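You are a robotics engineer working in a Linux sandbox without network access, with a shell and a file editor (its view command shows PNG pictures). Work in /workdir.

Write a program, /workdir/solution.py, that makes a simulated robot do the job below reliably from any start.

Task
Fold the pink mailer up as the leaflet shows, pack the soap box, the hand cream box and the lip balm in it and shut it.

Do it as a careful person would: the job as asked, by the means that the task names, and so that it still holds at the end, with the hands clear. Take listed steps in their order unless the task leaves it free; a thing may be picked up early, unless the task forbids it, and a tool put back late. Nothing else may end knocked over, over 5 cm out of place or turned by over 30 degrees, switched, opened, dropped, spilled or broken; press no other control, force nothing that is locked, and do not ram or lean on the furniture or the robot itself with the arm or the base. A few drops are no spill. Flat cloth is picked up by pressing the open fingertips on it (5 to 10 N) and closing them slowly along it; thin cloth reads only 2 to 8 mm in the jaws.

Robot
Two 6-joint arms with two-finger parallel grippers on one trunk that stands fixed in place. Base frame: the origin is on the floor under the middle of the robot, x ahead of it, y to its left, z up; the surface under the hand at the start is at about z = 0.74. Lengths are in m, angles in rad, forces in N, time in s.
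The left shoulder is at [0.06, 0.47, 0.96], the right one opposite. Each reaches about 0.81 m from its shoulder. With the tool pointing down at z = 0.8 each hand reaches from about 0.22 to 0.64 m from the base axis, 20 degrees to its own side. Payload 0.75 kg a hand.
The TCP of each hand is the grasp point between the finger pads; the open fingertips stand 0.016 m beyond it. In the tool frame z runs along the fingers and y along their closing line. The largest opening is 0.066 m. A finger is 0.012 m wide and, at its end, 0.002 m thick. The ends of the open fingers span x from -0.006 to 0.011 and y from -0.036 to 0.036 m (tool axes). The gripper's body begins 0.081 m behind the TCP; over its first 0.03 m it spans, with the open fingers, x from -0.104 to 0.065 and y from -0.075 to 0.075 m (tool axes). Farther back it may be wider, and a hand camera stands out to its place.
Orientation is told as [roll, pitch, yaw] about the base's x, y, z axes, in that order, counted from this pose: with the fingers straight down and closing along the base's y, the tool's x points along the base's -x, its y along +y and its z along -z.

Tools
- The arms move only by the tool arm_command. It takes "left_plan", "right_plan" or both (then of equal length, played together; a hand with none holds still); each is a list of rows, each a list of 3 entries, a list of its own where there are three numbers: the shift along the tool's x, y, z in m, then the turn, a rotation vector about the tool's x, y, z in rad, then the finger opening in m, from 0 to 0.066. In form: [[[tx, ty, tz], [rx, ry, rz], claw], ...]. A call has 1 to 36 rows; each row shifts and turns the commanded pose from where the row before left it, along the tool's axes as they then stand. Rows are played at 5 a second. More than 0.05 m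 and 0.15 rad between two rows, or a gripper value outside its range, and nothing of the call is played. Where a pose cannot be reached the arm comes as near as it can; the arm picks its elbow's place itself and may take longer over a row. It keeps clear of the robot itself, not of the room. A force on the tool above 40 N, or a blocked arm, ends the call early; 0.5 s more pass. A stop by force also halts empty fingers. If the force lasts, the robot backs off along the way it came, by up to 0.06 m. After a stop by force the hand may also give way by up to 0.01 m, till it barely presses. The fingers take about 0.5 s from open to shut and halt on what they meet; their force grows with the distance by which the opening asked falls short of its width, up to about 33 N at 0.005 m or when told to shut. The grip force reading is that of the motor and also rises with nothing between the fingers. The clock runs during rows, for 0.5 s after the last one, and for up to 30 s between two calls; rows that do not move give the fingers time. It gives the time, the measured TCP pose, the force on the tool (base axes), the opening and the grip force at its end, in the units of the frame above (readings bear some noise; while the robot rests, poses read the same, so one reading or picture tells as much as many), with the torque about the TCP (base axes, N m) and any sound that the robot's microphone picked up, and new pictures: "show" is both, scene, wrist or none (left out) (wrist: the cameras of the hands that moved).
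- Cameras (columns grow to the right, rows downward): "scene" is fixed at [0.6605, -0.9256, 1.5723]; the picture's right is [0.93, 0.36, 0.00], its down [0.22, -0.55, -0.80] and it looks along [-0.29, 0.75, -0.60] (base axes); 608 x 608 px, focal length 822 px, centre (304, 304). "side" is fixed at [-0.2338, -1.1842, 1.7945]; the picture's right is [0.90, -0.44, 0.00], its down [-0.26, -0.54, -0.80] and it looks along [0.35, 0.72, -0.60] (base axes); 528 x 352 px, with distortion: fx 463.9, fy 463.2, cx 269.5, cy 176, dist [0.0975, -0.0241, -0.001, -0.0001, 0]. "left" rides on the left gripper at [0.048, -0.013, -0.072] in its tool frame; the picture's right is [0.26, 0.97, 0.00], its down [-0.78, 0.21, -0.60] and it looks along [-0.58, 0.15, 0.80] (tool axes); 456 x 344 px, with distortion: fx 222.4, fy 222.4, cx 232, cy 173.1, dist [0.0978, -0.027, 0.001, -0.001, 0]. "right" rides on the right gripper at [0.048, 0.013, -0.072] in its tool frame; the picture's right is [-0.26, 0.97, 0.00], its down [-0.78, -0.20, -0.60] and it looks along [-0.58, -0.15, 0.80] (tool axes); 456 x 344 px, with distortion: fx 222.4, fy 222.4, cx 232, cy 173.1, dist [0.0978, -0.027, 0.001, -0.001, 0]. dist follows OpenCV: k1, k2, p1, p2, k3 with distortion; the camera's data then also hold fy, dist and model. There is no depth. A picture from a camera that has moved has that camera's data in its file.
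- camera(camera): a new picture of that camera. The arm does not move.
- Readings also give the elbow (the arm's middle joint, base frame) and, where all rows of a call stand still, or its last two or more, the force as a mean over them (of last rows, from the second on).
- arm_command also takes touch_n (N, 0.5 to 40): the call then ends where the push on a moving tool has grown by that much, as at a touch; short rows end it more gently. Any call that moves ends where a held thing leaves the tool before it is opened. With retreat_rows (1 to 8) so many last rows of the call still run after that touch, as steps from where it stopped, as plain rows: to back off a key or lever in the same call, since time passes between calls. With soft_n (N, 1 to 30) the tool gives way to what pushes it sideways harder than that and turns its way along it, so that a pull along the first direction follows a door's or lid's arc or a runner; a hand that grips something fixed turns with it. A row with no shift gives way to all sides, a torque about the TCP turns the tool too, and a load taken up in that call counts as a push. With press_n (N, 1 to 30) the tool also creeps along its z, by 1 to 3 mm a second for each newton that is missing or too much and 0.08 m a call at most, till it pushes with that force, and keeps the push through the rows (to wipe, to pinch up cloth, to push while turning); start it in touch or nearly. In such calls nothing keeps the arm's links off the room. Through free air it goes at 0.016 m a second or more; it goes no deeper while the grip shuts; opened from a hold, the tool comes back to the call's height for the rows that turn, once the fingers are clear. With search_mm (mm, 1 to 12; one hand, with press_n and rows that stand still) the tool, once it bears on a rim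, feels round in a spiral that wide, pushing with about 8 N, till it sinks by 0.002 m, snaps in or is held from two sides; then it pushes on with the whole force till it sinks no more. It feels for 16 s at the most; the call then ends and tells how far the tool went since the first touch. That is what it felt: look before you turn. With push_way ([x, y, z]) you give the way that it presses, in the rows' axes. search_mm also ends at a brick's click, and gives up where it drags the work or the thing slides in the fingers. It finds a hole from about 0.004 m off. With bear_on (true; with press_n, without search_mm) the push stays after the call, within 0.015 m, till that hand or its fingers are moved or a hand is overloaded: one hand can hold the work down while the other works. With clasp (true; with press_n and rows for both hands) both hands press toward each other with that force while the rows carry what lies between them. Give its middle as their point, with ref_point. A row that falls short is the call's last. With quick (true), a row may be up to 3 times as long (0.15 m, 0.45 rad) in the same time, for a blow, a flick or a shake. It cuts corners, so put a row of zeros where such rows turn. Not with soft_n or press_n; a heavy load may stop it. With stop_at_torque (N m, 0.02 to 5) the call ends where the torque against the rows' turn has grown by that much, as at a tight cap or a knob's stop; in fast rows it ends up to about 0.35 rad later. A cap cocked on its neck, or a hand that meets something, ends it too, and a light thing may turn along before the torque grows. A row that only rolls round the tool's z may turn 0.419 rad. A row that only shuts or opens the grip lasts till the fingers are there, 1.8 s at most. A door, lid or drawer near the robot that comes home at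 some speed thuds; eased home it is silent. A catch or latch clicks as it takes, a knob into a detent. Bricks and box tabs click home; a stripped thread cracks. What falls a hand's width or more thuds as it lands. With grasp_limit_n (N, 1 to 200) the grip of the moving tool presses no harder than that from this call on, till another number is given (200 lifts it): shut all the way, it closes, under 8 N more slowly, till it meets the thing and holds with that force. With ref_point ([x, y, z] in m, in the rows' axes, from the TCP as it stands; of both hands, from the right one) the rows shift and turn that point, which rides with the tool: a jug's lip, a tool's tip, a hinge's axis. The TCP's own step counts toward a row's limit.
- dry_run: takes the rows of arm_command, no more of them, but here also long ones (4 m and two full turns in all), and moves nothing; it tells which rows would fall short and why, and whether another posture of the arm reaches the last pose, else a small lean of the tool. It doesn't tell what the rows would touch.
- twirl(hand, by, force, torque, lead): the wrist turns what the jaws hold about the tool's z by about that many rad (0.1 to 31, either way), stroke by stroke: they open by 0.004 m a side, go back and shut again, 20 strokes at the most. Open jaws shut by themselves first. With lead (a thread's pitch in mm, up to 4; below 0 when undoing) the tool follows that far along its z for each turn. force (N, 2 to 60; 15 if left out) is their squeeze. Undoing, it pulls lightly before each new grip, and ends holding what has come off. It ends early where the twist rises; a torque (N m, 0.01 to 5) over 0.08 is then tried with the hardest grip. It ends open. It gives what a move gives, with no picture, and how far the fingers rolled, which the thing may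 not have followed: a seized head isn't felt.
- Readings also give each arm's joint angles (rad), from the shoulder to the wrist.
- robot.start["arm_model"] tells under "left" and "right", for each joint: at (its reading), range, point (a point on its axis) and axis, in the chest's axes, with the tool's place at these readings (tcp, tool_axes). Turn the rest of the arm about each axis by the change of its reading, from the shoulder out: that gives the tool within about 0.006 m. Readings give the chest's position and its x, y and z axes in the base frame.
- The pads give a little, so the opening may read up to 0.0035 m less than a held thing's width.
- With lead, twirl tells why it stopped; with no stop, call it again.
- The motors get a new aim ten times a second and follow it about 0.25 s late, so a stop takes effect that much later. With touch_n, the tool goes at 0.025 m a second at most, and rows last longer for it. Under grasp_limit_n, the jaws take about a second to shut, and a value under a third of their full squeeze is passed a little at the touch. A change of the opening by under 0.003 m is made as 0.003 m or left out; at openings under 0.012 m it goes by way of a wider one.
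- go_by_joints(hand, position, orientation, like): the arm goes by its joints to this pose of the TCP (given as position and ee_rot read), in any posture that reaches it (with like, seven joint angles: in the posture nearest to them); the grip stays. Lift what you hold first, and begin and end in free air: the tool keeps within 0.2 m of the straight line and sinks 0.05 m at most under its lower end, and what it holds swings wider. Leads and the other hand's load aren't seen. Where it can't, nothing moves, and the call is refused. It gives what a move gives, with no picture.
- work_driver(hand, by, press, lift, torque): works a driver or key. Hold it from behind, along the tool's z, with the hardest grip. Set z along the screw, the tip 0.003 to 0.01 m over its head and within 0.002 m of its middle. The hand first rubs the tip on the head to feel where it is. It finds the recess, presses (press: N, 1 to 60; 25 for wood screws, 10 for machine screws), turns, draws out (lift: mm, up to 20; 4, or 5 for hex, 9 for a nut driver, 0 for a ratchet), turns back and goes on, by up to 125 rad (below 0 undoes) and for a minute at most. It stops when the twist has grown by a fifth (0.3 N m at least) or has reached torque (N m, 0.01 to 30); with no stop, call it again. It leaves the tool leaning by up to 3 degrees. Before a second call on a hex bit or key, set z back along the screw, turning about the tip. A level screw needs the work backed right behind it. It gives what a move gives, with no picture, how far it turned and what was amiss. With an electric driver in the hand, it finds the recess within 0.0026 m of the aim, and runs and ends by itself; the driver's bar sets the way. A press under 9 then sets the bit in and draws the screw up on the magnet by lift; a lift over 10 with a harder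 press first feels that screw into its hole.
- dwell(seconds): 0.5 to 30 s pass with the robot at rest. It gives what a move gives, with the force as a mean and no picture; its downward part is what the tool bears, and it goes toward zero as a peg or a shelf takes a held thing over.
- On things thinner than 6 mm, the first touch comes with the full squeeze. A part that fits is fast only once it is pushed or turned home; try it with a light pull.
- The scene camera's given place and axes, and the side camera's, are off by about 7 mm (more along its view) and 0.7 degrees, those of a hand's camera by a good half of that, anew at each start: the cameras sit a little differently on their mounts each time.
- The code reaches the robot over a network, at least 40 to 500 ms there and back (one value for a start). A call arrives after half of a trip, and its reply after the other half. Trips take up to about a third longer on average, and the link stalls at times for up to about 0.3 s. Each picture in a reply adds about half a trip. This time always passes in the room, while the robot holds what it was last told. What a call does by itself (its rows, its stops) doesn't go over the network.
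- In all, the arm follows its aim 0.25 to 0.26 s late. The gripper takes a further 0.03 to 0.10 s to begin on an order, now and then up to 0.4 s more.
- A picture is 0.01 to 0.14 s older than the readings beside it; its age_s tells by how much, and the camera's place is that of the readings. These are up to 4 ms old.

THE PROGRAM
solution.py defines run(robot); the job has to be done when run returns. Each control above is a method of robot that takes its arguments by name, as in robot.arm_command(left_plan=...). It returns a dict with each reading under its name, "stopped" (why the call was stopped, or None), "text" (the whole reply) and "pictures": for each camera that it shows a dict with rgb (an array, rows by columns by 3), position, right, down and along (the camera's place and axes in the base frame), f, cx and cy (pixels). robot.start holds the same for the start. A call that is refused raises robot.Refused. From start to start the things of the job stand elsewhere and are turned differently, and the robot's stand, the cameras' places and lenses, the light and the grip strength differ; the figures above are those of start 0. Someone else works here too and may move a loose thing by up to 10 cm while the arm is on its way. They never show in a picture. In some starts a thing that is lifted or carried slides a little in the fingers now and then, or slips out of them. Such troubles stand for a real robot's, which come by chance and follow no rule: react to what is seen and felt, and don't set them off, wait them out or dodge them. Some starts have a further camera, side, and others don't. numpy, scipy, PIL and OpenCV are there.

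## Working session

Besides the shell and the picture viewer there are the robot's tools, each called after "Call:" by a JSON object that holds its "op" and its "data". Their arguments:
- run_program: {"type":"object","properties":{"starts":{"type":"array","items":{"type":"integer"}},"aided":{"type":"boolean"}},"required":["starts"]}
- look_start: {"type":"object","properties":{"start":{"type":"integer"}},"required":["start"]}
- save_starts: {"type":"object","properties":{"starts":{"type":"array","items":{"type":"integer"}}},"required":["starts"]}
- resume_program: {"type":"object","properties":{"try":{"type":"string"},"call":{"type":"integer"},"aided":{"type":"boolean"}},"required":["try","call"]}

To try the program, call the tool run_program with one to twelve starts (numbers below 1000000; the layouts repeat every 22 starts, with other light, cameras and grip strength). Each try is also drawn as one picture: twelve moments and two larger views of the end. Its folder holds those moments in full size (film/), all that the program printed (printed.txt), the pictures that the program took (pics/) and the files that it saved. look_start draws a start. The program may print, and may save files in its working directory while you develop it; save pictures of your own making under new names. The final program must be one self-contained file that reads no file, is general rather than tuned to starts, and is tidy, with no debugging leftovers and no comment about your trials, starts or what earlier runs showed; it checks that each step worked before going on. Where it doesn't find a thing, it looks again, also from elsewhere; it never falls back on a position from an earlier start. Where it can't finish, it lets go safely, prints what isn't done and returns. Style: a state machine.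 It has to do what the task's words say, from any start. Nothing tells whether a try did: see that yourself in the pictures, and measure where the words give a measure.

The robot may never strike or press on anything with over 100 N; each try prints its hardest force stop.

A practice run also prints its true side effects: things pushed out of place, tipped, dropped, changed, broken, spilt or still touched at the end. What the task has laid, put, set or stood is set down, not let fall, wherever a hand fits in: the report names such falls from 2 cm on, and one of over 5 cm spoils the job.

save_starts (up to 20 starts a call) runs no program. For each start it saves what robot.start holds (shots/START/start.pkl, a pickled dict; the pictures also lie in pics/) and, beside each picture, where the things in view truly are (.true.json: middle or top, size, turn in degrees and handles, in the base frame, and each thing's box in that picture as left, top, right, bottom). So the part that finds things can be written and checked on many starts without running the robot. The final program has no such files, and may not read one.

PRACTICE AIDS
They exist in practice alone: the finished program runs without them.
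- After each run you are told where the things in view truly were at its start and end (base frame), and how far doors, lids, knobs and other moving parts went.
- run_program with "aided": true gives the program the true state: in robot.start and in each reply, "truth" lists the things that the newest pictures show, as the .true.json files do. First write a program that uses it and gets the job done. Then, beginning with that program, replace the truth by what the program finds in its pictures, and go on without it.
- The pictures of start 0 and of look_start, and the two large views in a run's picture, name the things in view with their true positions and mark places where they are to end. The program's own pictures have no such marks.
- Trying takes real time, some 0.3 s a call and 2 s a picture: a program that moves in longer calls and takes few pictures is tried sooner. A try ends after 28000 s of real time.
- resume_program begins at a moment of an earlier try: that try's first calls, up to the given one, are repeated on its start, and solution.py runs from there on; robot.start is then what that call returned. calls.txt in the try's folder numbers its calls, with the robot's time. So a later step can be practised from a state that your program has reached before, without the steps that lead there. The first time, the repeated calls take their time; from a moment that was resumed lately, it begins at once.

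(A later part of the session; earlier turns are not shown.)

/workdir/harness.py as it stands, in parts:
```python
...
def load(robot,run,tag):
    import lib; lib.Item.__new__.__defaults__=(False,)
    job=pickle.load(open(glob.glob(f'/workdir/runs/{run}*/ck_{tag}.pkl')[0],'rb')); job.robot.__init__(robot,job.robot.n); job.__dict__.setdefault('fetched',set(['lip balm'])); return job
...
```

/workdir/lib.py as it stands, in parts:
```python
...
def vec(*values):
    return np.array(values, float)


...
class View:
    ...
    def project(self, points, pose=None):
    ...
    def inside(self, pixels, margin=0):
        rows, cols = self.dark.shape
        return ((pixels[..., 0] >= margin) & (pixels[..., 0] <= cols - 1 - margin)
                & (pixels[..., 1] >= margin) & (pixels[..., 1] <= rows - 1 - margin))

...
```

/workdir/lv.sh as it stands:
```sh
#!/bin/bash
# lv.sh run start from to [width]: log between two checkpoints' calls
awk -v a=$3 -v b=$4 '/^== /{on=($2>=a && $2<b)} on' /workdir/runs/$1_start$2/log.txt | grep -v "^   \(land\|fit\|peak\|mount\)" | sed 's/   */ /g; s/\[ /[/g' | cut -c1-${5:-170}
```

```bash
cd /workdir; cat src/i_job.py; ./lv.sh 096 202 660 850 200
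```

```text
# ---------------------------------------------------------------- the job, as a state machine

TRIES = 5


class State(NamedTuple):
    act: Callable       # does the step
    check: Callable     # looks, and tells whether the step is done
    then: str           # the next state if it is
    otherwise: str = '' # and if it is not: this one again, unless another is named


class Job(Packing):
    def __init__(self, robot):
        super().__init__(robot)
        self.state, self.tries = 'find the mailer', Counter()

    @property
    def troubles(self):
        return Mishap, self.robot.Refused, np.linalg.LinAlgError

    def states(self):
        left, right = self.arms
        lid = {'lid': (-20, 10), 'left wing': (0, 30)}

        def stand(folds, least):
            return partial(self.folds_stand, folds, least)

        def ears(arm):
            names = [f'{arm.hand} {wall} ear' for wall in ('front', 'back')]
            return stand({'front': (65, 95), 'back': (36, 90)} | dict.fromkeys(names, (-18, 102)), dict.fromkeys(names, 62))

        def flap(arm):
            return stand({f'{arm.hand} outer': (0, 45)}, {f'{arm.hand} outer': 9})

        return {
            'find the mailer': State(self.survey, lambda: self.mailer is not None, 'find the things to pack'),
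            'find the things to pack': State(self.scan, lambda: len(self.items) == len(SHAPES), 'make room'),
            'make room': State(self.make_room, self.room_made, 'lay the blank straight', 'find the things to pack'),
            'lay the blank straight': State(self.lay_straight, lambda: abs(self.mailer.yaw) < 6, "lift the lid's wing"),
            "lift the lid's wing": State(self.lift_wing_if_flat, stand({'left wing': (0, 50)}, {'left wing': 12}), 'raise the back wall'),
            'raise the back wall': State(self.raise_back, stand({'back': (0, 70), 'lid': (-10, 10), 'left wing': (0, 40)}, {'back': 30}),
                                         'fold the back wall', "lift the lid's wing"),
            'fold the back wall': State(self.fold_back, stand({'back': (20, 92)} | lid, {'back': 64}), 'fold the front wall'),
            'fold the front wall': State(self.fold_front, stand({'front': (0, 96), 'back': (62, 90), 'left front ear': (-25, 5),
                                                                 'right front ear': (-25, 5)} | lid, {'front': 72}), 'fold the left ears'),
            'fold the left ears': State(partial(self.fold_ears, left), ears(left), 'fold the right ears'),
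            'fold the right ears': State(partial(self.fold_ears, right), ears(right), 'lift the right side'),
            'lift the right side': State(partial(self.lift_flap, right), flap(right), 'lift the left side'),
            'lift the left side': State(partial(self.lift_flap, left), flap(left), 'lock the left wall'),
            'lock the left wall': State(partial(self.fold_wall, left), partial(self.wall_stands, left), 'lock the right wall'),
            'lock the right wall': State(partial(self.fold_wall, right), partial(self.wall_stands, right), 'press the walls home'),
            'press the walls home': State(self.seat_walls, partial(self.wall_stands, right), 'pack the soap box', 'lock the right wall'),
            'pack the soap box': State(partial(self.pack, 'soap box'), partial(self.is_packed, 'soap box'), 'pack the hand cream box'),
            'pack the hand cream box': State(partial(self.pack, 'hand cream box'), partial(self.is_packed, 'hand cream box'), 'pack the lip balm'),
            'pack the lip balm': State(partial(self.pack, 'lip balm'), partial(self.is_packed, 'lip balm'), "fold the lid's wings in"),
            "fold the lid's wings in": State(self.fold_wings_if_out, self.wings_are_in, 'shut the lid'),
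            'shut the lid': State(self.shut_lid, self.lid_is_shut, 'done', "fold the lid's wings in"),
        }

    def folds_stand(self, folds, least):
        self.look_around(folds)
        return all(self.mailer.folds[name] >= angle for name, angle in least.items())

    def make_room(self):
        for name in sorted(self.in_the_way(), key=lambda name: self.room_from_folding(self.items[name])):
            self.move_aside(name)

    def room_made(self):
        return len(self.items) == len(SHAPES) and (self.attempt >= 2 or not self.in_the_way())

    def lay_straight(self):
        self.look_around()
        self.slide_to(self.flat_place())

    def lift_wing_if_flat(self):
        if self.mailer.folds['left wing'] < 12:
            self.slide_to(self.flat_place())
            self.lift_wing()

    def wall_stands(self, arm):
        """A wall that is not locked springs open. One that stands without having clicked is pressed once more before it counts."""
        names = [f'{arm.hand} {part}' for part in WALL]
        sprung = [(outer, top, inner) for outer in range(10, 81, 10) for top, inner in ((0, 0), (32, 12), (56, 8), (44, 62))]
        self.look_around({'back': (62, 92), 'lid': (-15, 5), names[0]: (80, 100)}, shapes=[dict(zip(names, folds)) for folds in sprung + [(90, 90, 90)]])
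        if self.mailer.folds[names[0]] < 80:
            self.locked.discard(arm)
        elif arm in self.locked or self.attempt and self.mailer.folds[names[2]] > 80:
            self.note_locked(arm)
        return arm in self.locked

    def is_packed(self, name):
        views = self.look_around({'lid': (-15, 5), 'left wing': (0, 20), 'right wing': (-5, 10)})
        if seen_in_box(views, name, self.mailer):
            self.packed.add(name)
        return name in self.packed

    def wings_are_in(self):
        self.look_around({'lid': (-12, 90), 'left wing': (0, 90), 'right wing': (0, 90)}, from_front=True)
        return not self.wings_out()

    def wings_out(self):
        lid, wing = self.mailer.folds['lid'], min(self.mailer.folds[f'{hand} wing'] for hand in SIDE)
        return lid < 24 or wing < (72 if lid < 62 else 35)

    def fold_wings_if_out(self):
        if self.wings_out():
            self.fold_wings()

    def lid_is_shut(self):
        self.look_around({'lid': (20, 92), 'tuck': (-6, 108)})
        if self.mailer.folds['lid'] > 75:
            views = self.look_from(self.left, 0.003, {'lid': (75, 95)}, slope=0.55)
            self.mailer = max((self.mailer.folded({'lid': angle}) for angle in range(71, 92, 4)), key=partial(overlap, views))
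        return self.mailer.folds['lid'] > 88 and self.mailer.folds['tuck'] > 75

    def back_off(self):
        """Sets down what is held, lets go of the card and draws both hands clear."""
        loaded = self.hands.loaded
        if loaded and loaded.gap > 0.01:
            with suppress(*self.troubles):
                self.hands.go(loaded, loaded.aim._replace(point=vec(*loaded.aim.point[:2], TABLE + 0.003)), step=0.01, touch_n=8)
        self.hands.loaded = None
        for arm in sorted(self.arms, key=lambda arm: -arm.aim.push[2]):
            near = np.vstack([face_points(self.mailer), self.obstacles()]) if self.mailer else PLATFORM
            with suppress(*self.troubles):
                if arm.where().clearance(near) < 0.03 or arm.where().point[2] < TABLE + 0.08:
                    self.withdraw(arm, arm.gap + 0.012 * (arm.gap > 0.0008), 0.09)
            with suppress(*self.troubles):
                if self.mailer:
                    self.move_clear(arm, self.parked(arm), (0.12, 0.25))

    def guarded(self, action):
        """Gives the action's result; after a mishap it backs off instead."""
        try:
            return action()
        except self.troubles as trouble:
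            print(f'{self.state}: {trouble}')
            log('MISHAP', trouble)
            self.back_off()
            return None

    def run(self):
        states = self.states()
        while self.state != 'done' and self.tries[self.state] < TRIES:
            save(self)
            state, self.attempt = states[self.state], self.tries[self.state]
            self.tries[self.state] += 1
            self.guarded(state.act)
            self.state = state.then if self.guarded(state.check) else state.otherwise or self.state
        self.back_off()
        if self.state != 'done':
            print('Not done:', ', '.join(list(states)[list(states).index(self.state):]))


def run(robot):
    Job(robot).run()
== 696 pack the lip balm (0) t=1346
#705 gripped lip balm l tip [177.8 258.6 7.5] lag [-3.6 2.7 -2.8] F [-1.1 0.8 1.1] gap 41.1
 #707 STOP stopped in row 7 (left hand): the held thing left the tool; the commanded pose is now the [-0.4, 0.9, -0.7] [0.7, 1.3, 0.6]
 #707 ! heard: thud
MISHAP an item slipped out of the fingers
 #716 SEEN 0.405 0.012 2 share 0.87 n 1263 err -1 -2 -0| L.wing 10/7 R.top 90/84 R.wing 3/1
 in box lip balm 0.0 0.0
== 716 pack the lip balm (1) t=1391
 items {'lip ': [562.0, 277.0, [-2.0, -2.0]]} 3532
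#739 gripped lip balm l tip [169. 260.7 3.4] lag [-0.2 -2. 1.1] F [-0.7 0.5 0.9] gap 41.2
 #741 STOP stopped in row 7 (left hand): the held thing left the tool; the commanded pose is now the [-0.3, 0.5, -0.8] [1.2, 0.6, 1.1]
 #741 ! heard: thud
MISHAP an item slipped out of the fingers
 #750 SEEN 0.404 0.012 2 share 0.89 n 1316 err -2 -2 0| lid -13/-13 R.top 90/84 R.wing 4/1
 in box lip balm 0.01 0.11
== 750 pack the lip balm (2) t=1462
 items {} 3655
 #779 SEEN 0.406 -0.053 1 share 0.85 n 1255 err -3 -1 0| R.top 90/84
 items {} 3388
MISHAP the lip balm is not in sight
 #803 SEEN 0.407 -0.053 1 share 0.85 n 1270 err -2 -1 0| lid -12/-13 L.wing 8/7 R.top 90/84 R.wing 1/1
 in box lip balm 0.07 0.0
== 803 pack the lip balm (3) t=1563
 items {} 3734
 items {} 3978
MISHAP the lip balm is not in sight
 #843 SEEN 0.407 -0.053 1 share 0.88 n 1243 err -2 -1 0| L.wing 9/7 R.top 90/84 R.wing 3/1
 in box lip balm 0.0 0.01
== 843 pack the lip balm (4) t=1631
HALT
 #844 T: ([0.409, -0.052, 0.741], 1, 0) L.lid wing 7, L.top 88, R.top 84, lid -13, L.outer 90, L.front ear 90, L.inner 91, R.outer 90, R.front ear 90
```

```bash
cd /workdir; cat src/d_arm.py src/e_eyes.py src/f_bench.py
```

```text
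# ---------------------------------------------------------------- the arms

OPEN = 0.066
FINGERTIP = vec(0.004, 0, 0.016)
JOINTS = [0, 1, 3, 4, 5, 6]
STIFFNESS = vec(90, 230, 250, 45, 85, 15)
# Boxes in the tool's frame (mm): rail, camera, bracket and wrist; then a finger's sections (x range, thickness, z range).
BODY = [(-32, 25, 0, 75, -95, -66), (25, 65, 0, 35, -110, -60), (-104, -32, 0, 22, -130, -92), (-35, 35, 0, 35, -230, -95)]
FINGER = [(-7, 12, 7, 2, 16), (-14, 15, 12, -12, 2), (-21, 19, 18, -27, -12), (-28, 22, 24, -66, -27)]


def tool_axes(toward_wrist, closing):
    """The tool's axes, from the direction of the wrist as seen from the fingertips and the rough closing line."""
    z = -unit(toward_wrist)
    x = unit(np.cross(closing, z))
    return np.column_stack([x, np.cross(z, x), z])


class Aim(NamedTuple):
    """A true pose of a hand, told by a fingertip: that on the tool's +y or -y side, or (0) the point between them.

    push is the force (N, base axes) that the fingertip is to exert there.
    """
    point: np.ndarray
    axes: np.ndarray
    gap: float
    finger: int = 0
    push: np.ndarray = vec(0, 0, 0)

    @property
    def tcp(self):
        return self.point - self.axes @ (FINGERTIP + (0, self.finger * self.gap / 2, 0))

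    def told_by(self, finger):
        return self._replace(point=self.point + self.axes[:, 1] * (finger - self.finger) * self.gap / 2, finger=finger)

    def shifted(self, shift):
        return self._replace(point=self.point + shift)

    def drawn_back(self, distance):
        return self.shifted(-distance * self.axes[:, 2])

    def relaxed(self):
        return self._replace(push=vec(0, 0, 0))

    def toward(self, other, share):
        start = self.told_by(other.finger)
        return Aim(start.point + (other.point - start.point) * share,
                   turn(rotvec_of(other.axes @ start.axes.T) * share) @ start.axes,
                   start.gap + (other.gap - start.gap) * share, other.finger,
                   start.push + (other.push - start.push) * share)

    def clearance(self, points):
        """How far (m) the gripper with its cameras and the wrist stand from the nearest of the points."""
        fingers = [(x0, x1, self.gap * 500, self.gap * 500 + thick, z0, z1) for x0, x1, thick, z0, z1 in FINGER]
        boxes = np.array(BODY + fingers).reshape(-1, 3, 2) / 1000
        near = (points[np.linalg.norm(points - self.tcp, axis=1) < 0.28] - self.tcp) @ self.axes
        near[:, 1] = np.abs(near[:, 1])
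        beyond = np.maximum(boxes[:, None, :, 0] - near, near - boxes[:, None, :, 1])
        return np.linalg.norm(np.maximum(beyond, 0), axis=2).min(initial=0.1)


class Arm:
    """One arm: its kinematics, the errors of its readings, and the lead that makes up for its joints' friction."""

    def __init__(self, hand, start):
        self.hand, self.side = hand, SIDE[hand]
        model = start['arm_model'][hand]
        chest, frame = np.array(start['chest position']), np.array(start['chest axes'])
        self.rest = np.array(model['at'])[JOINTS]
        self.limits = np.array(model['range'])[JOINTS].T
        self.pivots = chest + np.array(model['point'])[JOINTS] @ frame
        self.hinges = np.array([unit(axis) for axis in np.array(model['axis'])[JOINTS] @ frame])
        self.rest_tcp = chest + np.array(model['tcp']) @ frame
        self.rest_axes = Rotation.from_matrix((np.array(model['tool_axes']) @ frame).T).as_matrix()
        self.offsets, self.calibrated, self.mount = np.zeros(6), np.zeros(6), np.zeros(6)
        self.band, self.sag = np.radians([0.3, 0.6, 0.5, 0.35, 0.3, 0.4]), np.zeros(6)
        self.note(start)
        self.sent = self.joints
        self.halt(self.gap)

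    def note(self, reply):
        self.joints = np.array(reply[f'{self.hand}_joint angles'])[JOINTS]
        self.gap = float(np.clip(reply[f'{self.hand}_finger_gap'], 0, OPEN))
        self.force = np.array(reply[f'{self.hand}_wrist_force'])

    def halt(self, gap):
        """Takes the pose that is read for the one that is wanted."""
        self.wanted = self.joints.copy()
        self.drift, self.trim, self.load = np.zeros(6), np.zeros(6), np.zeros(6)
        self.aim = self.where()._replace(gap=gap)

    def set_offsets(self, offsets):
        """Takes new errors for the joints' readings; the hand stays where it is."""
        self.offsets = offsets
        self.aim = self.pose_at(self.wanted, self.aim.gap).told_by(self.aim.finger)._replace(push=self.aim.push)

    def forward(self, joints):
        """The TCP's place and axes, and their Jacobian."""
        R, t, hinges, pivots = np.eye(3), np.zeros(3), [], []
        for hinge, pivot, angle in zip(self.hinges, self.pivots, joints - self.rest):
            hinges.append(R @ hinge)
            pivots.append(R @ pivot + t)
            step = turn(hinges[-1] * angle)
            R, t = step @ R, step @ (t - pivots[-1]) + pivots[-1]
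        tcp = R @ self.rest_tcp + t
        return tcp, R @ self.rest_axes, np.hstack([np.cross(hinges, tcp - np.array(pivots)), hinges]).T

    def inverse(self, aim, joints):
        """The readings, near the given ones, at which the hand truly stands at the aim, or as near as it comes."""
        low, high = self.limits + vec(0.05, -0.05)[:, None]
        low[2] = 0.3
        for _ in range(12):
            tcp, axes, jacobian = self.forward(joints + self.offsets)
            scale = vec(1, 1, 1, 0.1, 0.1, 0.1)
            miss, jacobian = np.r_[aim.tcp - tcp, rotvec_of(aim.axes @ axes.T)] * scale, jacobian * scale[:, None]
            if np.linalg.norm(miss) < 1e-4:
                break
            step = np.linalg.solve(jacobian.T @ jacobian + 2e-5 * np.eye(6), jacobian.T @ miss)
            if joints[2] + step[2] < low[2]:
                jacobian[:, 2] = 0
                step = np.linalg.solve(jacobian.T @ jacobian + 2e-4 * np.eye(6), jacobian.T @ miss)
            joints = np.clip(joints + step, low, high)
        return joints

    def pose_at(self, joints, gap):
        tcp, axes, _ = self.forward(joints + self.offsets)
        return Aim(tcp + axes @ FINGERTIP, axes, gap)

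    def miss(self, aim, joints):
        """How far (m) the hand stands from the aim at these readings; a turn counts as its arc at 0.1 m."""
        pose = self.pose_at(joints, aim.gap)
        return np.linalg.norm(pose.tcp - aim.tcp) + 0.1 * np.linalg.norm(rotvec_of(pose.axes @ aim.axes.T))

    def posture(self, aim):
        """The readings that reach the aim with the wrist bent the usual way."""
        found = []
        for roll in 0, -2, 2:
            joints = np.r_[self.rest[:5], roll]
            start = self.pose_at(joints, aim.gap)
            for share in np.linspace(0.2, 1, 5):
                joints = self.inverse(start.toward(aim, share), joints)
            if joints[4] < 0:
                joints[3:] = joints[3] - np.copysign(np.pi, joints[3]), -joints[4], joints[5] - np.copysign(np.pi, joints[5])
                joints = self.inverse(aim, joints)
            found.append(joints)
            if self.miss(aim, joints) < 0.001:
                break
        return min(found, key=lambda joints: self.miss(aim, joints))

    def reaches(self, aim, bend):
        """Whether the hand gets to the aim with play to spare in its joints, and its wrist bent by at least that much."""
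        joints = self.posture(aim)
        return self.miss(aim, joints) < 0.001 and joints[2] > 0.5 and joints[4] > bend and abs(joints[5]) < 2.9

    def route(self, aims):
        """Fills in aims between the given ones where the hand has to turn far, so that its wrist can follow."""
        last, joints, out = self.aim, self.wanted, []
        for aim in aims:
            goal = self.posture(aim)
            count = int(np.abs(goal - joints)[3:].max() / 0.4) + 1
            for share in np.linspace(0, 1, count + 1)[1:-1]:
                out.append(last.told_by(0).toward(aim.told_by(0), share)._replace(
                    axes=self.forward(joints + (goal - joints) * share + self.offsets)[1]))
            out.append(aim)
            last, joints = aim, goal
        return out

    def where(self, finger=0):
        """Where the hand truly is."""
        return self.pose_at(self.joints, self.gap).told_by(finger)

    def lag(self):
        """From the hand to its aim."""
        return self.aim.tcp - self.where().tcp

    def command(self, aim):
        """Carries the command on to the aim; gives the joint angles and the opening to ask for."""
        joints = self.inverse(aim, self.wanted)
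        load = self.forward(joints)[2].T @ np.r_[aim.push, np.cross(aim.point - aim.tcp, aim.push)] / STIFFNESS
        self.drift = np.clip(self.drift + (joints + load - self.wanted - self.load) / np.radians(0.15), -1, 1)
        self.trim *= np.exp(-np.abs(joints - self.wanted) / 0.05)
        self.aim, self.wanted, self.load = aim, joints, load
        return joints + load + self.sag + self.band * self.drift + self.trim, float(np.clip(aim.gap, 0, OPEN))

    def row(self, joints):
        """The shift and the turn from the last command to these joint angles."""
        before, axes, _ = self.forward(self.sent)
        after, new_axes, _ = self.forward(joints)
        return (after - before) @ axes, rotvec_of(axes.T @ new_axes)

    def learn_friction(self):
        """After a move through free air: how far the joints trail."""
        miss = np.clip(self.wanted + self.trim - self.joints, -0.01, 0.01) * (np.abs(self.drift) > 0.99)
        self.sag += 0.1 * miss
        self.band = np.clip(self.band + 0.15 * miss * self.drift, 0.002, 0.03)

    def correct(self):
        """Sets the next row to take up what is left between the hand and its aim."""
        miss = self.wanted - self.joints
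        way = np.where(np.abs(miss) > np.radians(0.06), np.sign(miss), 0)
        self.trim += np.where(way * self.drift > 0.99, miss, 0)
        self.drift = np.where(way != 0, way, self.drift)


class Mishap(Exception):
    """A step did not go as planned."""


class Hands:
    """Moves the two arms along straight lines between aims."""

    def __init__(self, robot):
        self.robot = robot
        self.left, self.right = Arm('left', robot.start), Arm('right', robot.start)
        self.reply = robot.start
        self.clicks = 0
        self.loaded = None      # the arm that holds an item

    def other(self, arm):
        return self.right if arm is self.left else self.left

    def note(self, reply):
        self.reply = reply
        self.clicks += reply['text'].count('click')
        self.left.note(reply)
        self.right.note(reply)

    @staticmethod
    def add_rows(rows, commands):
        """Adds the row, or as many as its length needs, that takes each arm to its command; with each, its start and end."""
        steps = [arm.row(joints) for arm, (joints, _) in commands.items()]
        count = 1 + int(max(max(np.linalg.norm(shift) / 0.045, np.linalg.norm(turned) / 0.135) for shift, turned in steps))
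        for arm, (joints, gap) in commands.items():
            for between in np.linspace(arm.sent, joints, count + 1)[1:]:
                shift, turned = arm.row(between)
                rows[arm].append(([shift.tolist(), turned.tolist(), gap], arm.sent, between))
                arm.sent = between

    def play(self, paths, step=0.03, rest=0, **options):
        """Takes each arm through its aims, side by side, by at most step (m) a row; rest rows stand still.

        The move goes on if card slips out from between the fingers, or if an aim is only just out of reach.
        """
        stages = [dict(zip(paths, aims)) for aims in zip(*paths.values())]
        rows, beginnings = {arm: [] for arm in paths}, []
        for stage in stages:
            beginnings.append(len(next(iter(rows.values()))))
            starts = {arm: arm.aim.told_by(aim.finger) for arm, aim in stage.items()}
            count = int(np.ceil(max(max(np.linalg.norm(aim.point - starts[arm].point) / step,
                                        np.linalg.norm(aim.tcp - starts[arm].tcp) / 0.033,
                                        np.linalg.norm(aim.push - starts[arm].push) / 6,
                                        np.linalg.norm(rotvec_of(aim.axes.T @ starts[arm].axes)) / 0.1, 1)
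                                    for arm, aim in stage.items()) - 1e-6))
            for i in range(1, count + 1):
                self.add_rows(rows, {arm: arm.command(starts[arm].toward(aim, i / count)) for arm, aim in stage.items()})
        for arm, plan in rows.items():
            plan += [([[0, 0, 0], [0, 0, 0], plan[-1][0][2]], arm.sent, arm.sent)] * rest
        length = len(next(iter(rows.values())))
        for first in range(0, length, 36):
            plans = {f'{arm.hand}_plan': [row for row, _, _ in plan[first:first + 36]] for arm, plan in rows.items()}
            now = {name: value for name, value in options.items() if name != 'show' or first + 36 >= length}
            self.note(self.robot.arm_command(**plans, **now))
            stop, short = self.reply['stopped'], re.search(r'(\w+) hand out of reach.*?short by ([\d.]+) m', self.reply['text'])
            if not stop and not short:
                continue
            number = re.search(r'row (\d+)', stop or short[0])
            row = min(first + (int(number[1]) if number else 36), length) - 1
            stage = np.searchsorted(beginnings, row, side='right') - 1
            if stop:
                idle = {arm: [arm.aim] * len(stages) for arm in (self.left, self.right) if arm not in paths}
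                for arm in self.left, self.right:
                    arm.sent = arm.joints
                    arm.halt(arm.aim.gap if arm in idle else arm.gap if arm.gap > 0.004 else 0)
                if 'left the tool' not in stop:
                    raise Mishap(stop)
                if self.loaded:
                    self.loaded = None
                    raise Mishap('an item slipped out of the fingers')
                return self.play({arm: aims[stage:] for arm, aims in (paths | idle).items()}, step, rest, **options)
            for arm, plan in rows.items():
                (shift, _, gap), before, after = plan[row]
                arm.sent = after + (before - after) * min(1, (arm.hand == short[1]) * float(short[2]) / (np.linalg.norm(shift) + 1e-6))
                arm.halt(gap)
            if any(np.linalg.norm(arm.aim.tcp - aim.tcp) > 0.02 for arm, aim in stages[stage].items()):
                raise Mishap('a hand cannot get there')
            if stages[stage + 1:]:
                self.play({arm: aims[stage + 1:] for arm, aims in paths.items()}, step, rest, **options)
            return

    def go(self, arm, *aims, **options):
        self.play({arm: aims}, **options)

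    def travel(self, arm, *aims, **options):
        """A move that ends in free air."""
        self.go(arm, *arm.route(aims), **options)
        arm.learn_friction()

    def travel_both(self, aims):
        routes = {arm: arm.route([aim]) for arm, aim in aims.items()}
< truncated lines 301-340 >
...rm.hand)
        view = View(reply['pictures'][arm.hand])
        tcp, axes, _ = arm.forward(arm.joints)
        view.name, view.arm, view.joints, view.gap = arm.hand, arm, arm.joints, arm.gap
        view.in_tool = (view.given[0] - tcp) @ axes, axes.T @ view.given[1]
        view.pose = self.hand_camera(view, arm.offsets)
        return view

    @staticmethod
    def hand_camera(view, offsets):
        tcp, axes, _ = view.arm.forward(view.joints + offsets)
        position, turned = nudged(view.in_tool, view.arm.mount)
        return tcp + axes @ position, axes @ turned

    def calibrate(self, views, blank):
        """Measures the errors of arms and cameras against the flat blank. Gives the blank's place, or None."""
        arms = self.hands.left, self.hands.right
        for arm in arms:
            mount = fit_mount([view for view in views if view.arm is arm])
            if mount is None:
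                return None
            arm.mount = mount
        measured = []
        for view in views:
            rough = self.hand_camera(view, view.arm.offsets) if view.arm else view.given
            sigmas = [0.012] * 3 + [0.05 if view.arm else 0.015] * 3
            reaches = (40, 30, 24, 16, 10, 6, 4, 3) if view.arm else (20, 14, 10, 6, 4, 3)
            fit = refine([view], lambda p: (blank, [nudged(rough, p)]), sigmas, reaches)
            if fit.share > 0.6 and fit.agree > 60:
                if view.arm:
                    tcp, _, jacobian = view.arm.forward(view.joints)
                    jacobian[:3] += np.cross(jacobian[3:].T, rough[0] - tcp).T
                    spread = (jacobian * PLAY ** 2) @ jacobian.T + np.diag([0.0007] * 3 + [0.002] * 3) ** 2
                else:
                    spread = np.diag([0.008] * 3 + [0.012] * 3) ** 2
                whiten = np.linalg.inv(np.linalg.cholesky(fit.covariance + spread))
                measured.append((view, nudged(rough, fit.values), whiten))
        if any(sum(view.arm is arm for view, _, _ in measured) < 3 for arm in arms):
            return None

        def carried(pose, change):
            return blank.origin + vec(*change[:2], 0) + rz(change[2]) @ (pose[0] - blank.origin), rz(change[2]) @ pose[1]

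        def residuals(x):
            offsets = dict(zip(arms, (x[3:9], x[9:15])))
            out = [x[3:] / np.radians(2)]
            for view, pose, whiten in measured:
                model = self.hand_camera(view, offsets[view.arm]) if view.arm else view.given
                seen = carried(pose, x)
                out.append(whiten @ np.r_[model[0] - seen[0], rotvec_of(model[1] @ seen[1].T)])
            for arm in arms:
                joints = np.mean([view.joints for view in views if view.arm is arm], axis=0)
                out.append(arm.forward(joints)[2][:3] @ offsets[arm] / 0.006)
            return np.concatenate(out)

        x = least_squares(residuals, np.zeros(15), loss='soft_l1', f_scale=2, x_scale='jac').x
        for arm, offsets in zip(arms, (x[3:9], x[9:15])):
            arm.calibrated = offsets
            arm.set_offsets(offsets)
        self.room.update({view.name: carried(pose, x) for view, pose, _ in measured if not view.arm})
        return blank.moved(*x[:3])

    def track(self, views, mailer, slack, folds):
        """Fits the mailer's place (known within slack, m) and the named folds (each known within a range of degrees)."""
        folds = folds or {}
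        first = 3 + len(folds)
        for name, (low, high) in folds.items():
            if high - low > 30:
                guesses = [mailer.folded({name: angle}) for angle in np.arange(low, high + 1, 6.0)]
                mailer = max(guesses, key=lambda guess: overlap(views, guess) - abs(guess.folds[name] - mailer.folds[name]))

        def state_of(p):
            changes = p[first:].reshape(-1, 6)
            poses = [self.hand_camera(view, view.arm.calibrated + change) if view.arm else nudged(view.pose, change)
                     for view, change in zip(views, changes)]
            return mailer.moved(*p[:3]).folded({name: mailer.folds[name] + d for name, d in zip(folds, p[3:])}), poses

        sigmas = [slack, slack, slack * 400] + [min(10, (high - low) / 2) for low, high in folds.values()]
        for view in views:
            sigmas += list(PLAY) if view.arm else [0.001] * 6 if self.room[view.name] else [0.008] * 6
        fit = refine(views, state_of, sigmas, (30, 22, 16, 10, 6, 4, 3))
        return state_of(fit.values)[0], fit

    def adopt(self, views, fit):
        """Takes over what a fit of track says about the errors of the arms in their present postures."""
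        for view, change in zip(views, fit.values[-6 * len(views):].reshape(-1, 6)):
            if view.arm and fit.share > 0.6:
                view.arm.set_offsets(view.arm.calibrated + change)
                view.pose = self.hand_camera(view, view.arm.offsets)
# ---------------------------------------------------------------- moves that all steps share

WORK_X, WORK_Y = 0.402, 0.02
PLATFORM = np.array([(0.18, y, z) for y in np.arange(-0.6, 0.6, 0.02) for z in (0.79, 0.81, 0.83)])


class Bench:
    """What the robot knows of the table, and its basic moves. Places, directions and forces are told in the mailer's frame."""

    def __init__(self, robot):
        self.robot = robot
        self.hands = Hands(robot)
        self.eyes = Eyes(robot, self.hands)
        self.arms = self.left, self.right = self.hands.left, self.hands.right
        self.mailer = None
        self.far = None     # how far ahead the blank reached: the leaflet's stand may begin just beyond
        self.items, self.clutter = {}, np.zeros((0, 3))
        self.attempt = 0    # how often the present step has been tried before

    def note_folds(self, folds):
        self.mailer = self.mailer.folded(folds)

    def at(self, place, wrist, closing, gap=OPEN, finger=0, push=(0, 0, 0)):
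        return Aim(self.mailer.point(*place), self.mailer.axes @ tool_axes(wrist, closing), gap, finger, self.mailer.axes @ push)

    def on(self, panel, folds, place, wrist, closing, gap, finger=0, push=(0, 0, 0)):
        """An aim that rides on a panel; its place and directions are told on the flat blank, from the card's middle plane."""
        R, t = self.mailer.folded(folds).frames()[panel]
        return Aim(R @ place / 1000 + t, R @ tool_axes(wrist, closing), gap, finger, self.mailer.axes @ push)

    def against(self, panel, folds, place, wrist, closing, gap, finger=0, force=0, off=0):
        """An aim with a fingertip on a panel's outer face (place on the flat blank), which pushes square to it."""
        R, t = self.mailer.folded(folds).frames()[panel]
        return Aim(R @ vec(*place, -CARD / 2 - off) / 1000 + t, self.mailer.axes @ tool_axes(wrist, closing), gap, finger, R[:, 2] * force)

    def beside(self, aim, u, v, w):
        return aim.shifted(self.mailer.axes @ vec(u, v, w) / 1000)

    @staticmethod
    def parked(arm):
        return Aim(vec(0.32, 0.3 * arm.side, 0.98), DOWN, OPEN)

    def obstacles(self, but=None):
        things = [self.mailer] + [item for name, item in self.items.items() if name != but]
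        points = np.vstack([self.clutter, PLATFORM, face_points(self.mailer)] + [rim_points(thing)[::3] for thing in things])
        return points[points[:, 2] > TABLE + 0.008]

    def move_clear(self, arm, goal, rises, but=None, **options):
        """Takes the lowest of the clear ways up, across and down to the goal."""
        start, obstacles, ways = arm.aim.relaxed(), self.obstacles(but), []
        turning_place = vec(0.33, 0.27 * arm.side, 0)
        for rise, detour in product(rises, (False, True)):
            height = max(goal.point[2], TABLE + rise)
            stops = [start] + [start._replace(point=turning_place), goal._replace(point=turning_place)] * detour + [goal]
            aims = arm.route([aim._replace(point=vec(*aim.point[:2], max(aim.point[2], height))) for aim in stops] + [goal])
            room = min(a.toward(b, share).clearance(obstacles) for a, b in zip(aims[:-2], aims[1:]) for share in (0.25, 0.5, 0.75, 1))
            ways.append((room, aims))
            if room > 0.02:
                break
        self.hands.travel(arm, *max(ways, key=lambda way: way[0])[1], **options)

    def bear(self, arm, force, inward=0):
        """Aims at where the fingertip has got to, so that it presses down, and toward the other arm, with just those forces."""
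        arm.trim = np.zeros(6)
        self.hands.go(arm, arm.aim._replace(point=arm.where(arm.aim.finger).point, push=vec(0, -inward * arm.side, -force)))

    def insist(self, arm, ways, limit=22):
        """Leads the aim on, along those of the mailer's axes that are marked, until the hand has got to where it was sent."""
        goal = arm.aim.tcp
        for _ in range(4):
            miss = self.mailer.axes @ ((goal - arm.where().tcp) @ self.mailer.axes * ways)
            if np.linalg.norm(miss) < 0.003 or np.linalg.norm(arm.force) > limit:
                break
            self.hands.go(arm, arm.aim.shifted(miss * min(0.8, 0.008 / np.linalg.norm(miss))), step=0.004)

    def land(self, arm, aim, force, inward=0):
        """Lowers a fingertip onto the surface at the aim and presses on it."""
        self.hands.travel(arm, self.beside(aim, 0, 0, 8), step=0.02)
        self.hands.settle(arm)
        for depth in range(1, 14, 2):
            self.hands.go(arm, self.beside(aim, 0, 0, -depth), step=0.004)
            if arm.lag()[2] < -0.0032:
                break
        else:
            raise Mishap('a fingertip found nothing to press on')
        log('   land', depth, arm.lag() * 1000, arm.force)
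        self.bear(arm, force, inward)
        log('   borne', force, arm.lag() * 1000, arm.force)
        if force > 12 and arm.lag()[2] > 0.003 and arm.force[2] < force / 2:
            raise Mishap('a fingertip slid off the card')

    def hold(self, arm, u, v, wrist, closing, force):
        """Holds the card down on the table with the tips of the shut fingers."""
        aim = self.at((u, v, CARD), wrist, closing, 0)
        self.hands.travel(arm, self.beside(arm.aim, 0, 0, 40), self.beside(aim, 0, 0, 50))
        self.land(arm, aim, force)

    def let_go(self, arm, height):
        self.hands.go(arm, arm.aim.relaxed(), self.beside(arm.aim.relaxed(), 0, 0, height), step=0.015)

    def pinch(self, aims):
        """Shuts the fingers on the card."""
        self.hands.play({arm: [aim._replace(gap=0)] for arm, aim in aims.items()}, rest=3, grasp_limit_n=200)
        st(self, 'pinched', *aims)
        if any(not 0.0008 < arm.gap < 0.008 for arm in aims):
            raise Mishap('the fingers missed the card')

    def withdraw(self, arm, gap, distance):
        """Lets go, and backs out along the fingers."""
        free, arm.trim = arm.where()._replace(gap=arm.aim.gap), np.zeros(6)
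        self.hands.go(arm, free, free._replace(gap=gap), rest=2)
        self.hands.go(arm, arm.aim.drawn_back(distance))

    def viewpoint(self, arm, target, toward_camera, distance):
        """The aim at which a hand's camera looks at the target (base frame), with the fingers hanging below it."""
        along = -unit(toward_camera)
        down = unit(vec(0, 0, -1) + along * along[2])
        position, axes = self.eyes.in_tool[arm]
        tool = np.column_stack([np.cross(-down, along), -down, along]) @ axes.T
        return Aim(target - along * distance + tool @ (FINGERTIP - position), tool, OPEN)

    def look(self, arms, slack, folds=None, shapes=()):
        """Measures the mailer's place, known within slack (m), and the named folds, each known within a range. Gives the views.

        shapes are sets of folds of which the likeliest is taken to begin with.
        """
        views = self.eyes.from_room() + [self.eyes.from_hand(arm) for arm in arms]
        mailer = self.mailer
        for _ in range(2 if shapes else 1):
            mailer = max((mailer.folded(shape) for shape in shapes), key=partial(overlap, views), default=mailer)
            mailer, fit = self.eyes.track(views, mailer, slack, folds)
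        if fit.share < 0.62 and len(arms) == 2:
            others = [self.eyes.track(views, guess, 0.015, folds) for guess in search_mailer(views, self.mailer)]
            mailer, fit = max([(mailer, fit)] + others, key=lambda found: found[1].agree)
        seen(self, mailer, fit, views)
        if fit.share < (0.33 if self.hands.loaded else 0.45):
            raise Mishap('the mailer is not seen where it was')
        self.eyes.adopt(views, fit)
        self.mailer = mailer
        return views

    def look_from(self, arm, slack, folds=None, slope=1.1):
        self.hands.travel(arm, self.viewpoint(arm, self.mailer.point(20, 60 * arm.side, 30), self.mailer.axes @ (-0.3, arm.side, slope), 0.28))
        return self.look([arm], slack, folds)

    def look_around(self, folds=None, slack=0.01, shapes=(), from_front=False):
        ahead, aside = (-0.6, 0.42) if from_front else ((-0.3, -0.5, -0.15)[self.attempt % 3], 1)
        height = 100 if self.mailer.folds['right top'] > 80 else 30
        for arm in self.arms:
            self.hands.travel(arm, self.viewpoint(arm, self.mailer.point(20, 0, height), (ahead, aside * arm.side, 1.1), 0.33))
        return self.look(self.arms, slack, folds, shapes)

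    def survey(self):
        """Finds the flat blank, and measures the errors of the arms and cameras against it."""
        for arm in self.arms:
            self.hands.travel(arm, self.parked(arm))
        views = self.eyes.from_room()
        if self.attempt == 0:
            blank = search_blank(views + [View(picture) for picture in self.robot.start['pictures'].values()])
        else:
            for arm in self.arms:
                self.hands.travel(arm, self.viewpoint(arm, vec(0.3 + 0.03 * self.attempt, 0, TABLE), (0, 0.6 * arm.side, 1), 0.4))
            blank = search_blank(views + [self.eyes.from_hand(arm) for arm in self.arms])
            self.hands.travel_both({arm: self.parked(arm) for arm in self.arms})
        if blank is None:
            raise Mishap('the mailer is not in sight')
        self.far = min(self.far or 1, rim_points(blank)[:, 0].max())
        for arm in self.arms:
            s = arm.side
            for (x, y, z), wrist, closing in (((30, 150, 170), (0.4, 0.1, 1), (0, 1, 0)), ((-20, 90, 130), (0.1, 0.6, 1), (0, 1, 0)),
                                              ((0, 90, 150), (-0.3, 0.1, 1), (s, 0, 0)), ((60, 170, 170), (0.1, 0.2, 1), (s, 0, 0))):
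                self.hands.travel(arm, Aim(blank.origin + vec(x, s * y, z) / 1000, tool_axes(vec(1, s, 1) * wrist, closing), OPEN))
                views.append(self.eyes.from_hand(arm))
            self.hands.travel(arm, self.parked(arm))
        if shifted_between(views[0], self.eyes.from_room()[0], blank):
            raise Mishap('the mailer was moved while it was measured')
        self.mailer = self.eyes.calibrate(views, blank)
```

```bash
cd /workdir; d=$(ls -d runs/096_start202*); ls $d | tr '\n' ' ' | tail -c 1500; echo; sed -n '700,712p;735,745p' $d/calls.txt | cut -c1-260; cat $d/printed.txt
```

```text
e.jpg seen_582_left.jpg seen_582_right.jpg seen_582_scene.jpg seen_582_side.jpg seen_597_right.jpg seen_597_scene.jpg seen_597_side.jpg seen_608_left.jpg seen_608_right.jpg seen_608_scene.jpg seen_608_side.jpg seen_624_left.jpg seen_624_right.jpg seen_624_scene.jpg seen_624_side.jpg seen_652_left.jpg seen_652_right.jpg seen_652_scene.jpg seen_652_side.jpg seen_679_right.jpg seen_679_scene.jpg seen_679_side.jpg seen_696_left.jpg seen_696_right.jpg seen_696_scene.jpg seen_696_side.jpg seen_716_left.jpg seen_716_right.jpg seen_716_scene.jpg seen_716_side.jpg seen_750_left.jpg seen_750_right.jpg seen_750_scene.jpg seen_750_side.jpg seen_779_left.jpg seen_779_right.jpg seen_779_scene.jpg seen_779_side.jpg seen_803_left.jpg seen_803_right.jpg seen_803_scene.jpg seen_803_side.jpg seen_843_left.jpg seen_843_right.jpg seen_843_scene.jpg seen_843_side.jpg solution.py views_072.pkl views_099.pkl views_112.pkl views_128.pkl views_136.pkl views_149.pkl views_174.pkl views_184.pkl views_217.pkl views_230.pkl views_261.pkl views_287.pkl views_299.pkl views_328.pkl views_344.pkl views_370.pkl views_382.pkl views_396.pkl views_409.pkl views_416.pkl views_424.pkl views_440.pkl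 views_447.pkl views_455.pkl views_467.pkl views_472.pkl views_490.pkl views_501.pkl views_510.pkl views_538.pkl views_543.pkl views_556.pkl views_570.pkl views_582.pkl views_597.pkl views_608.pkl views_624.pkl views_652.pkl views_679.pkl views_696.pkl views_716.pkl views_750.pkl views_779.pkl views_803.pkl views_843.pkl 
700 1357.2 s arm_command
701 1358.1 s arm_command
702 1359.0 s arm_command
703 1359.9 s arm_command
704 1361.4 s arm_command
705 1364.0 s arm_command
706 1365.4 s arm_command
707 1368.5 s arm_command
708 1376.5 s arm_command
709 1378.0 s arm_command
710 1383.2 s arm_command
711 1387.2 s arm_command
712 1391.2 s arm_command
735 1431.5 s camera
736 1433.9 s arm_command
737 1434.8 s arm_command
738 1436.3 s arm_command
739 1439.0 s arm_command
740 1440.3 s arm_command
741 1443.4 s arm_command
742 1452.0 s arm_command
743 1453.5 s arm_command
744 1454.9 s arm_command
745 1458.6 s arm_command
pack the hand cream box: an item slipped out of the fingers
pack the hand cream box: the hand cream box is not where it was
pack the lip balm: an item slipped out of the fingers
pack the lip balm: an item slipped out of the fingers
pack the lip balm: the lip balm is not in sight
pack the lip balm: the lip balm is not in sight
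```

```bash
cd /workdir; d=$(ls -d runs/096_start202*); ls $d/scan_*; cat > t47.py <<'E'
import sys,pickle,glob,numpy as np,cv2
import harness, lib
from lib import *
d=glob.glob('runs/096_start202*')[0]
fs=sorted(glob.glob(d+'/scan_*.pkl'))
rows=[]
for f in fs[-4:]:
    views=pickle.load(open(f,'rb'))
    ims=[]
    for v in views:
        p=v.project(vec(0.564,0.283,0.761))
        if v.inside(p,3):
            c=cv2.getRectSubPix(np.ascontiguousarray(v.rgb[:,:,::-1]),(70,70),tuple(map(float,p)))
            ims.append(cv2.resize(c,None,fx=3,fy=3,interpolation=cv2.INTER_CUBIC))
    print(f,len(ims))
    ims=(ims+[np.zeros_like(ims[0])]*8)[:8]
    rows.append(np.hstack(ims))
cv2.imwrite('v/rim.png',np.vstack(rows))
E
python t47.py
```

```text
runs/096_start202/scan_040.pkl
runs/096_start202/scan_640.pkl
runs/096_start202/scan_668.pkl
runs/096_start202/scan_732.pkl
runs/096_start202/scan_766.pkl
runs/096_start202/scan_795.pkl
runs/096_start202/scan_819.pkl
runs/096_start202/scan_835.pkl
runs/096_start202/scan_766.pkl 6
runs/096_start202/scan_795.pkl 6
runs/096_start202/scan_819.pkl 6
runs/096_start202/scan_835.pkl 6
```

View /workdir/v/rim.png

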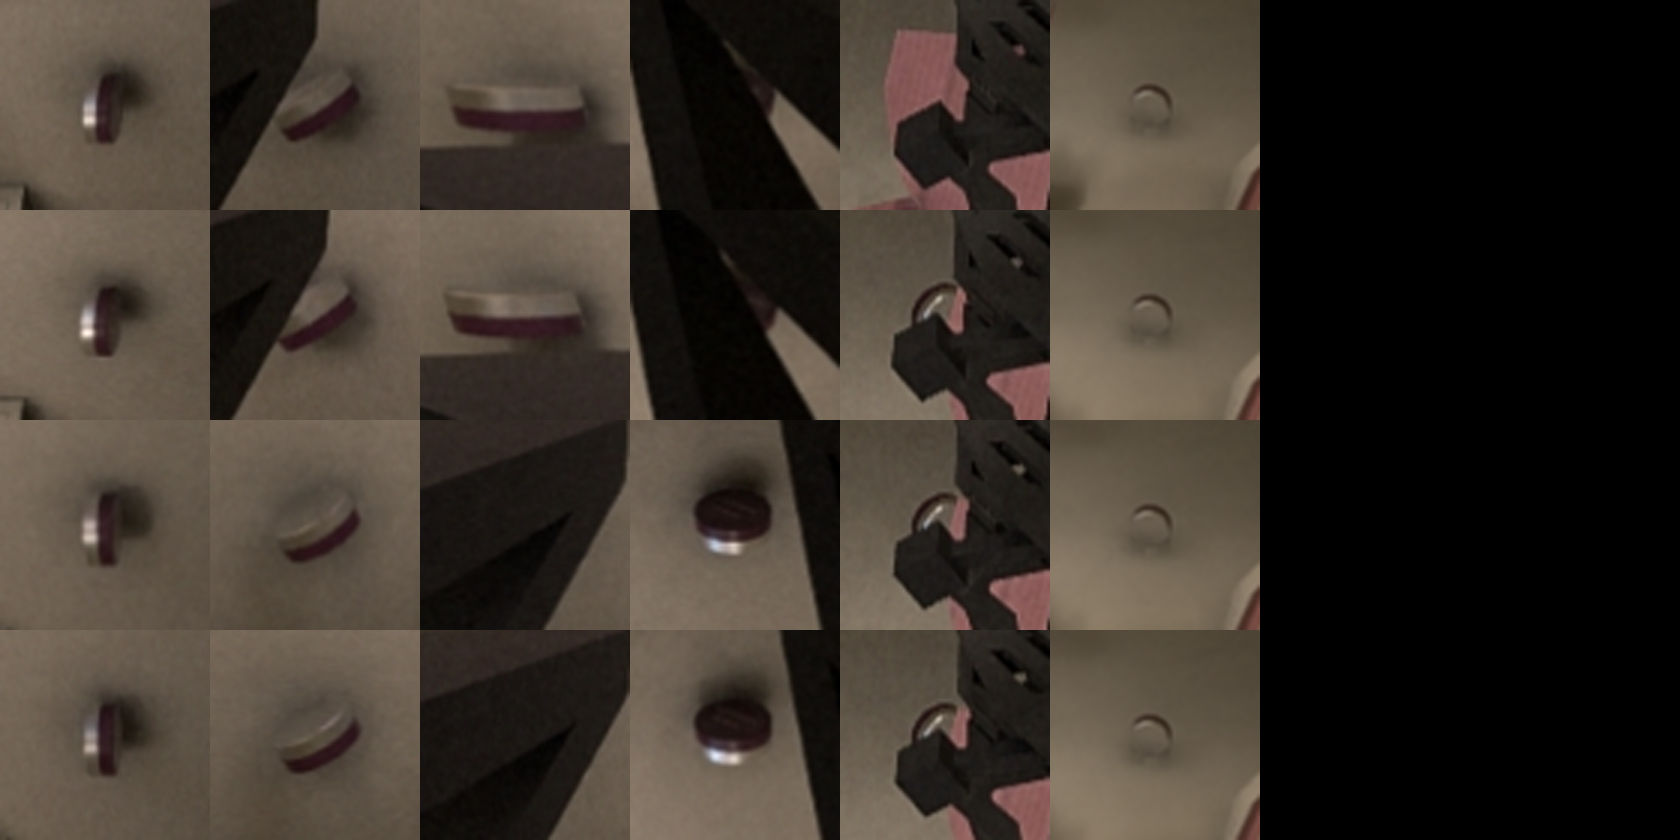

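```bash
cd /workdir; for d in runs/0{85,92,95,96}_*; do n=$(grep -c slipped $d/printed.txt); [ $n -gt 0 ] && echo $(basename $d) $(grep slipped $d/printed.txt | cut -d: -f1 | tr '\n' ';'); done; ls -d runs/0{85,92,95,96}_* | wc -l; ./lv.sh 096 203 690 790 190
```

```text
092_start132 pack the lip balm;
092_start137 pack the hand cream box;pack the hand cream box;pack the lip balm;
092_start143 pack the lip balm;
092_start146 pack the hand cream box;pack the lip balm;
096_start202 pack the hand cream box;pack the lip balm;pack the lip balm;
096_start206 make room;make room;
46
== 703 shut the lid (0) t=1439
 #707 SEEN 0.407 0.013 -1 share 0.66 n 520 err -8 2 1|
 borne 22 [0. 1.9 1. ] [3.1 1.8 22.8]
 #718 SEEN 0.409 0.010 -2 share 0.90 n 1040 err -7 -1 0| lid 34/32
#721 pinched l tip [-27.6 58. 192.7] lag [1.7 0. -0.6] F [-2.7 1.8 2.1] gap 2.0
 holder [0.4 2. 1.1] [0.3 0.8 23.6]
 holder [0.4 2. 1.1] [1.3 1. 24.3]
 holder [0.2 1.7 0.8] [3. 2.9 25.9]
 holder [0.5 1.6 0.8] [1.2 -1.5 24.7]
#725 tuck l tip [-39.6 58.6 122.1] lag [-2.2 -0.6 -2.7] F [-3.5 0. 1.9] gap 2.0
 #733 SEEN 0.411 0.010 -3 share 0.88 n 1127 err -7 -0 0| lid 31/31 tuck 49/53 R.wing 89/84
#738 tuck bent l tip [-33.8 25.6 98.6] lag [-2.8 -0.6 -2.5] F [-1.7 1.5 2.6] gap 46.5
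 #741 SEEN 0.415 0.001 -4 share 0.23 n 155 err -34 5 19| lid 66/64 tuck 84/55
MISHAP the mailer is not seen where it was
 #753 SEEN 0.441 -0.001 -22 share 0.81 n 1085 err -9 2 1| lid 46/44 tuck 59/55
== 753 fold the lid's wings in (1) t=1554
 #759 SEEN 0.443 -0.002 -23 share 0.71 n 987 err -7 1 0| lid 47/44 L.wing 88/88 R.wing 91/88
== 759 shut the lid (1) t=1563
 #763 SEEN 0.441 -0.001 -22 share 0.76 n 575 err -9 2 1|
 borne 22 [0.7 -0.5 0.2] [2.5 0.6 22.9]
 #772 SEEN 0.441 -0.001 -23 share 0.90 n 918 err -8 2 0| lid 46/43
#775 pinched l tip [-61.8 53.8 131.6] lag [0.5 4.2 0.1] F [-2. 0.6 0.1] gap 2.0
 holder [0.7 -0.3 0.3] [2.1 -0.7 24.6]
 holder [0.7 -0.3 0.3] [2.6 -0.5 21.9]
 holder [0.7 -0.3 0.3] [1.1 0.1 24.8]
 holder [0.7 -0.3 0.3] [-0.7 -4.1 24. ]
#779 tuck l tip [-41.1 54. 119.9] lag [-0.7 4. -0.4] F [-5.4 1.5 0.5] gap 2.6
 #787 SEEN 0.444 -0.005 -24 share 0.92 n 954 err -6 -1 0| tuck 48/53
#792 tuck bent l tip [-38.1 25.5 96.6] lag [2.6 -0.4 -0.9] F [-6. 4.6 2.4] gap 48.5
 #795 SEEN 0.444 -0.005 -23 share 0.81 n 492 err -6 -1 1| lid 55/53 tuck 117/117
#797 tuck in l tip [-36. 24.3 76.8] lag [-3.8 0.5 -10.2] F [-3. 1.9 10.2] gap 46.5
#799 lid l tip [-4.2 29.2 64.9] lag [-0.2 -0.2 0.8] F [-2.1 0.4 17.9] gap 65.7
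 #809 SEEN 0.444 -0.003 -23 share 0.72 n 1009 err -6 1 0| lid 96/91 tuck 90/88
 #813 SEEN 0.443 -0.005 -23 share 0.76 n 942 lid 100/91
END done
 #816 T: None R.top 93, R.outer 90, R.lid wing 88, R.inner 87, L.top 94, L.outer 90, L.lid wing 89, L.inner 86, front 89, tuck flap 88, lid 91
```

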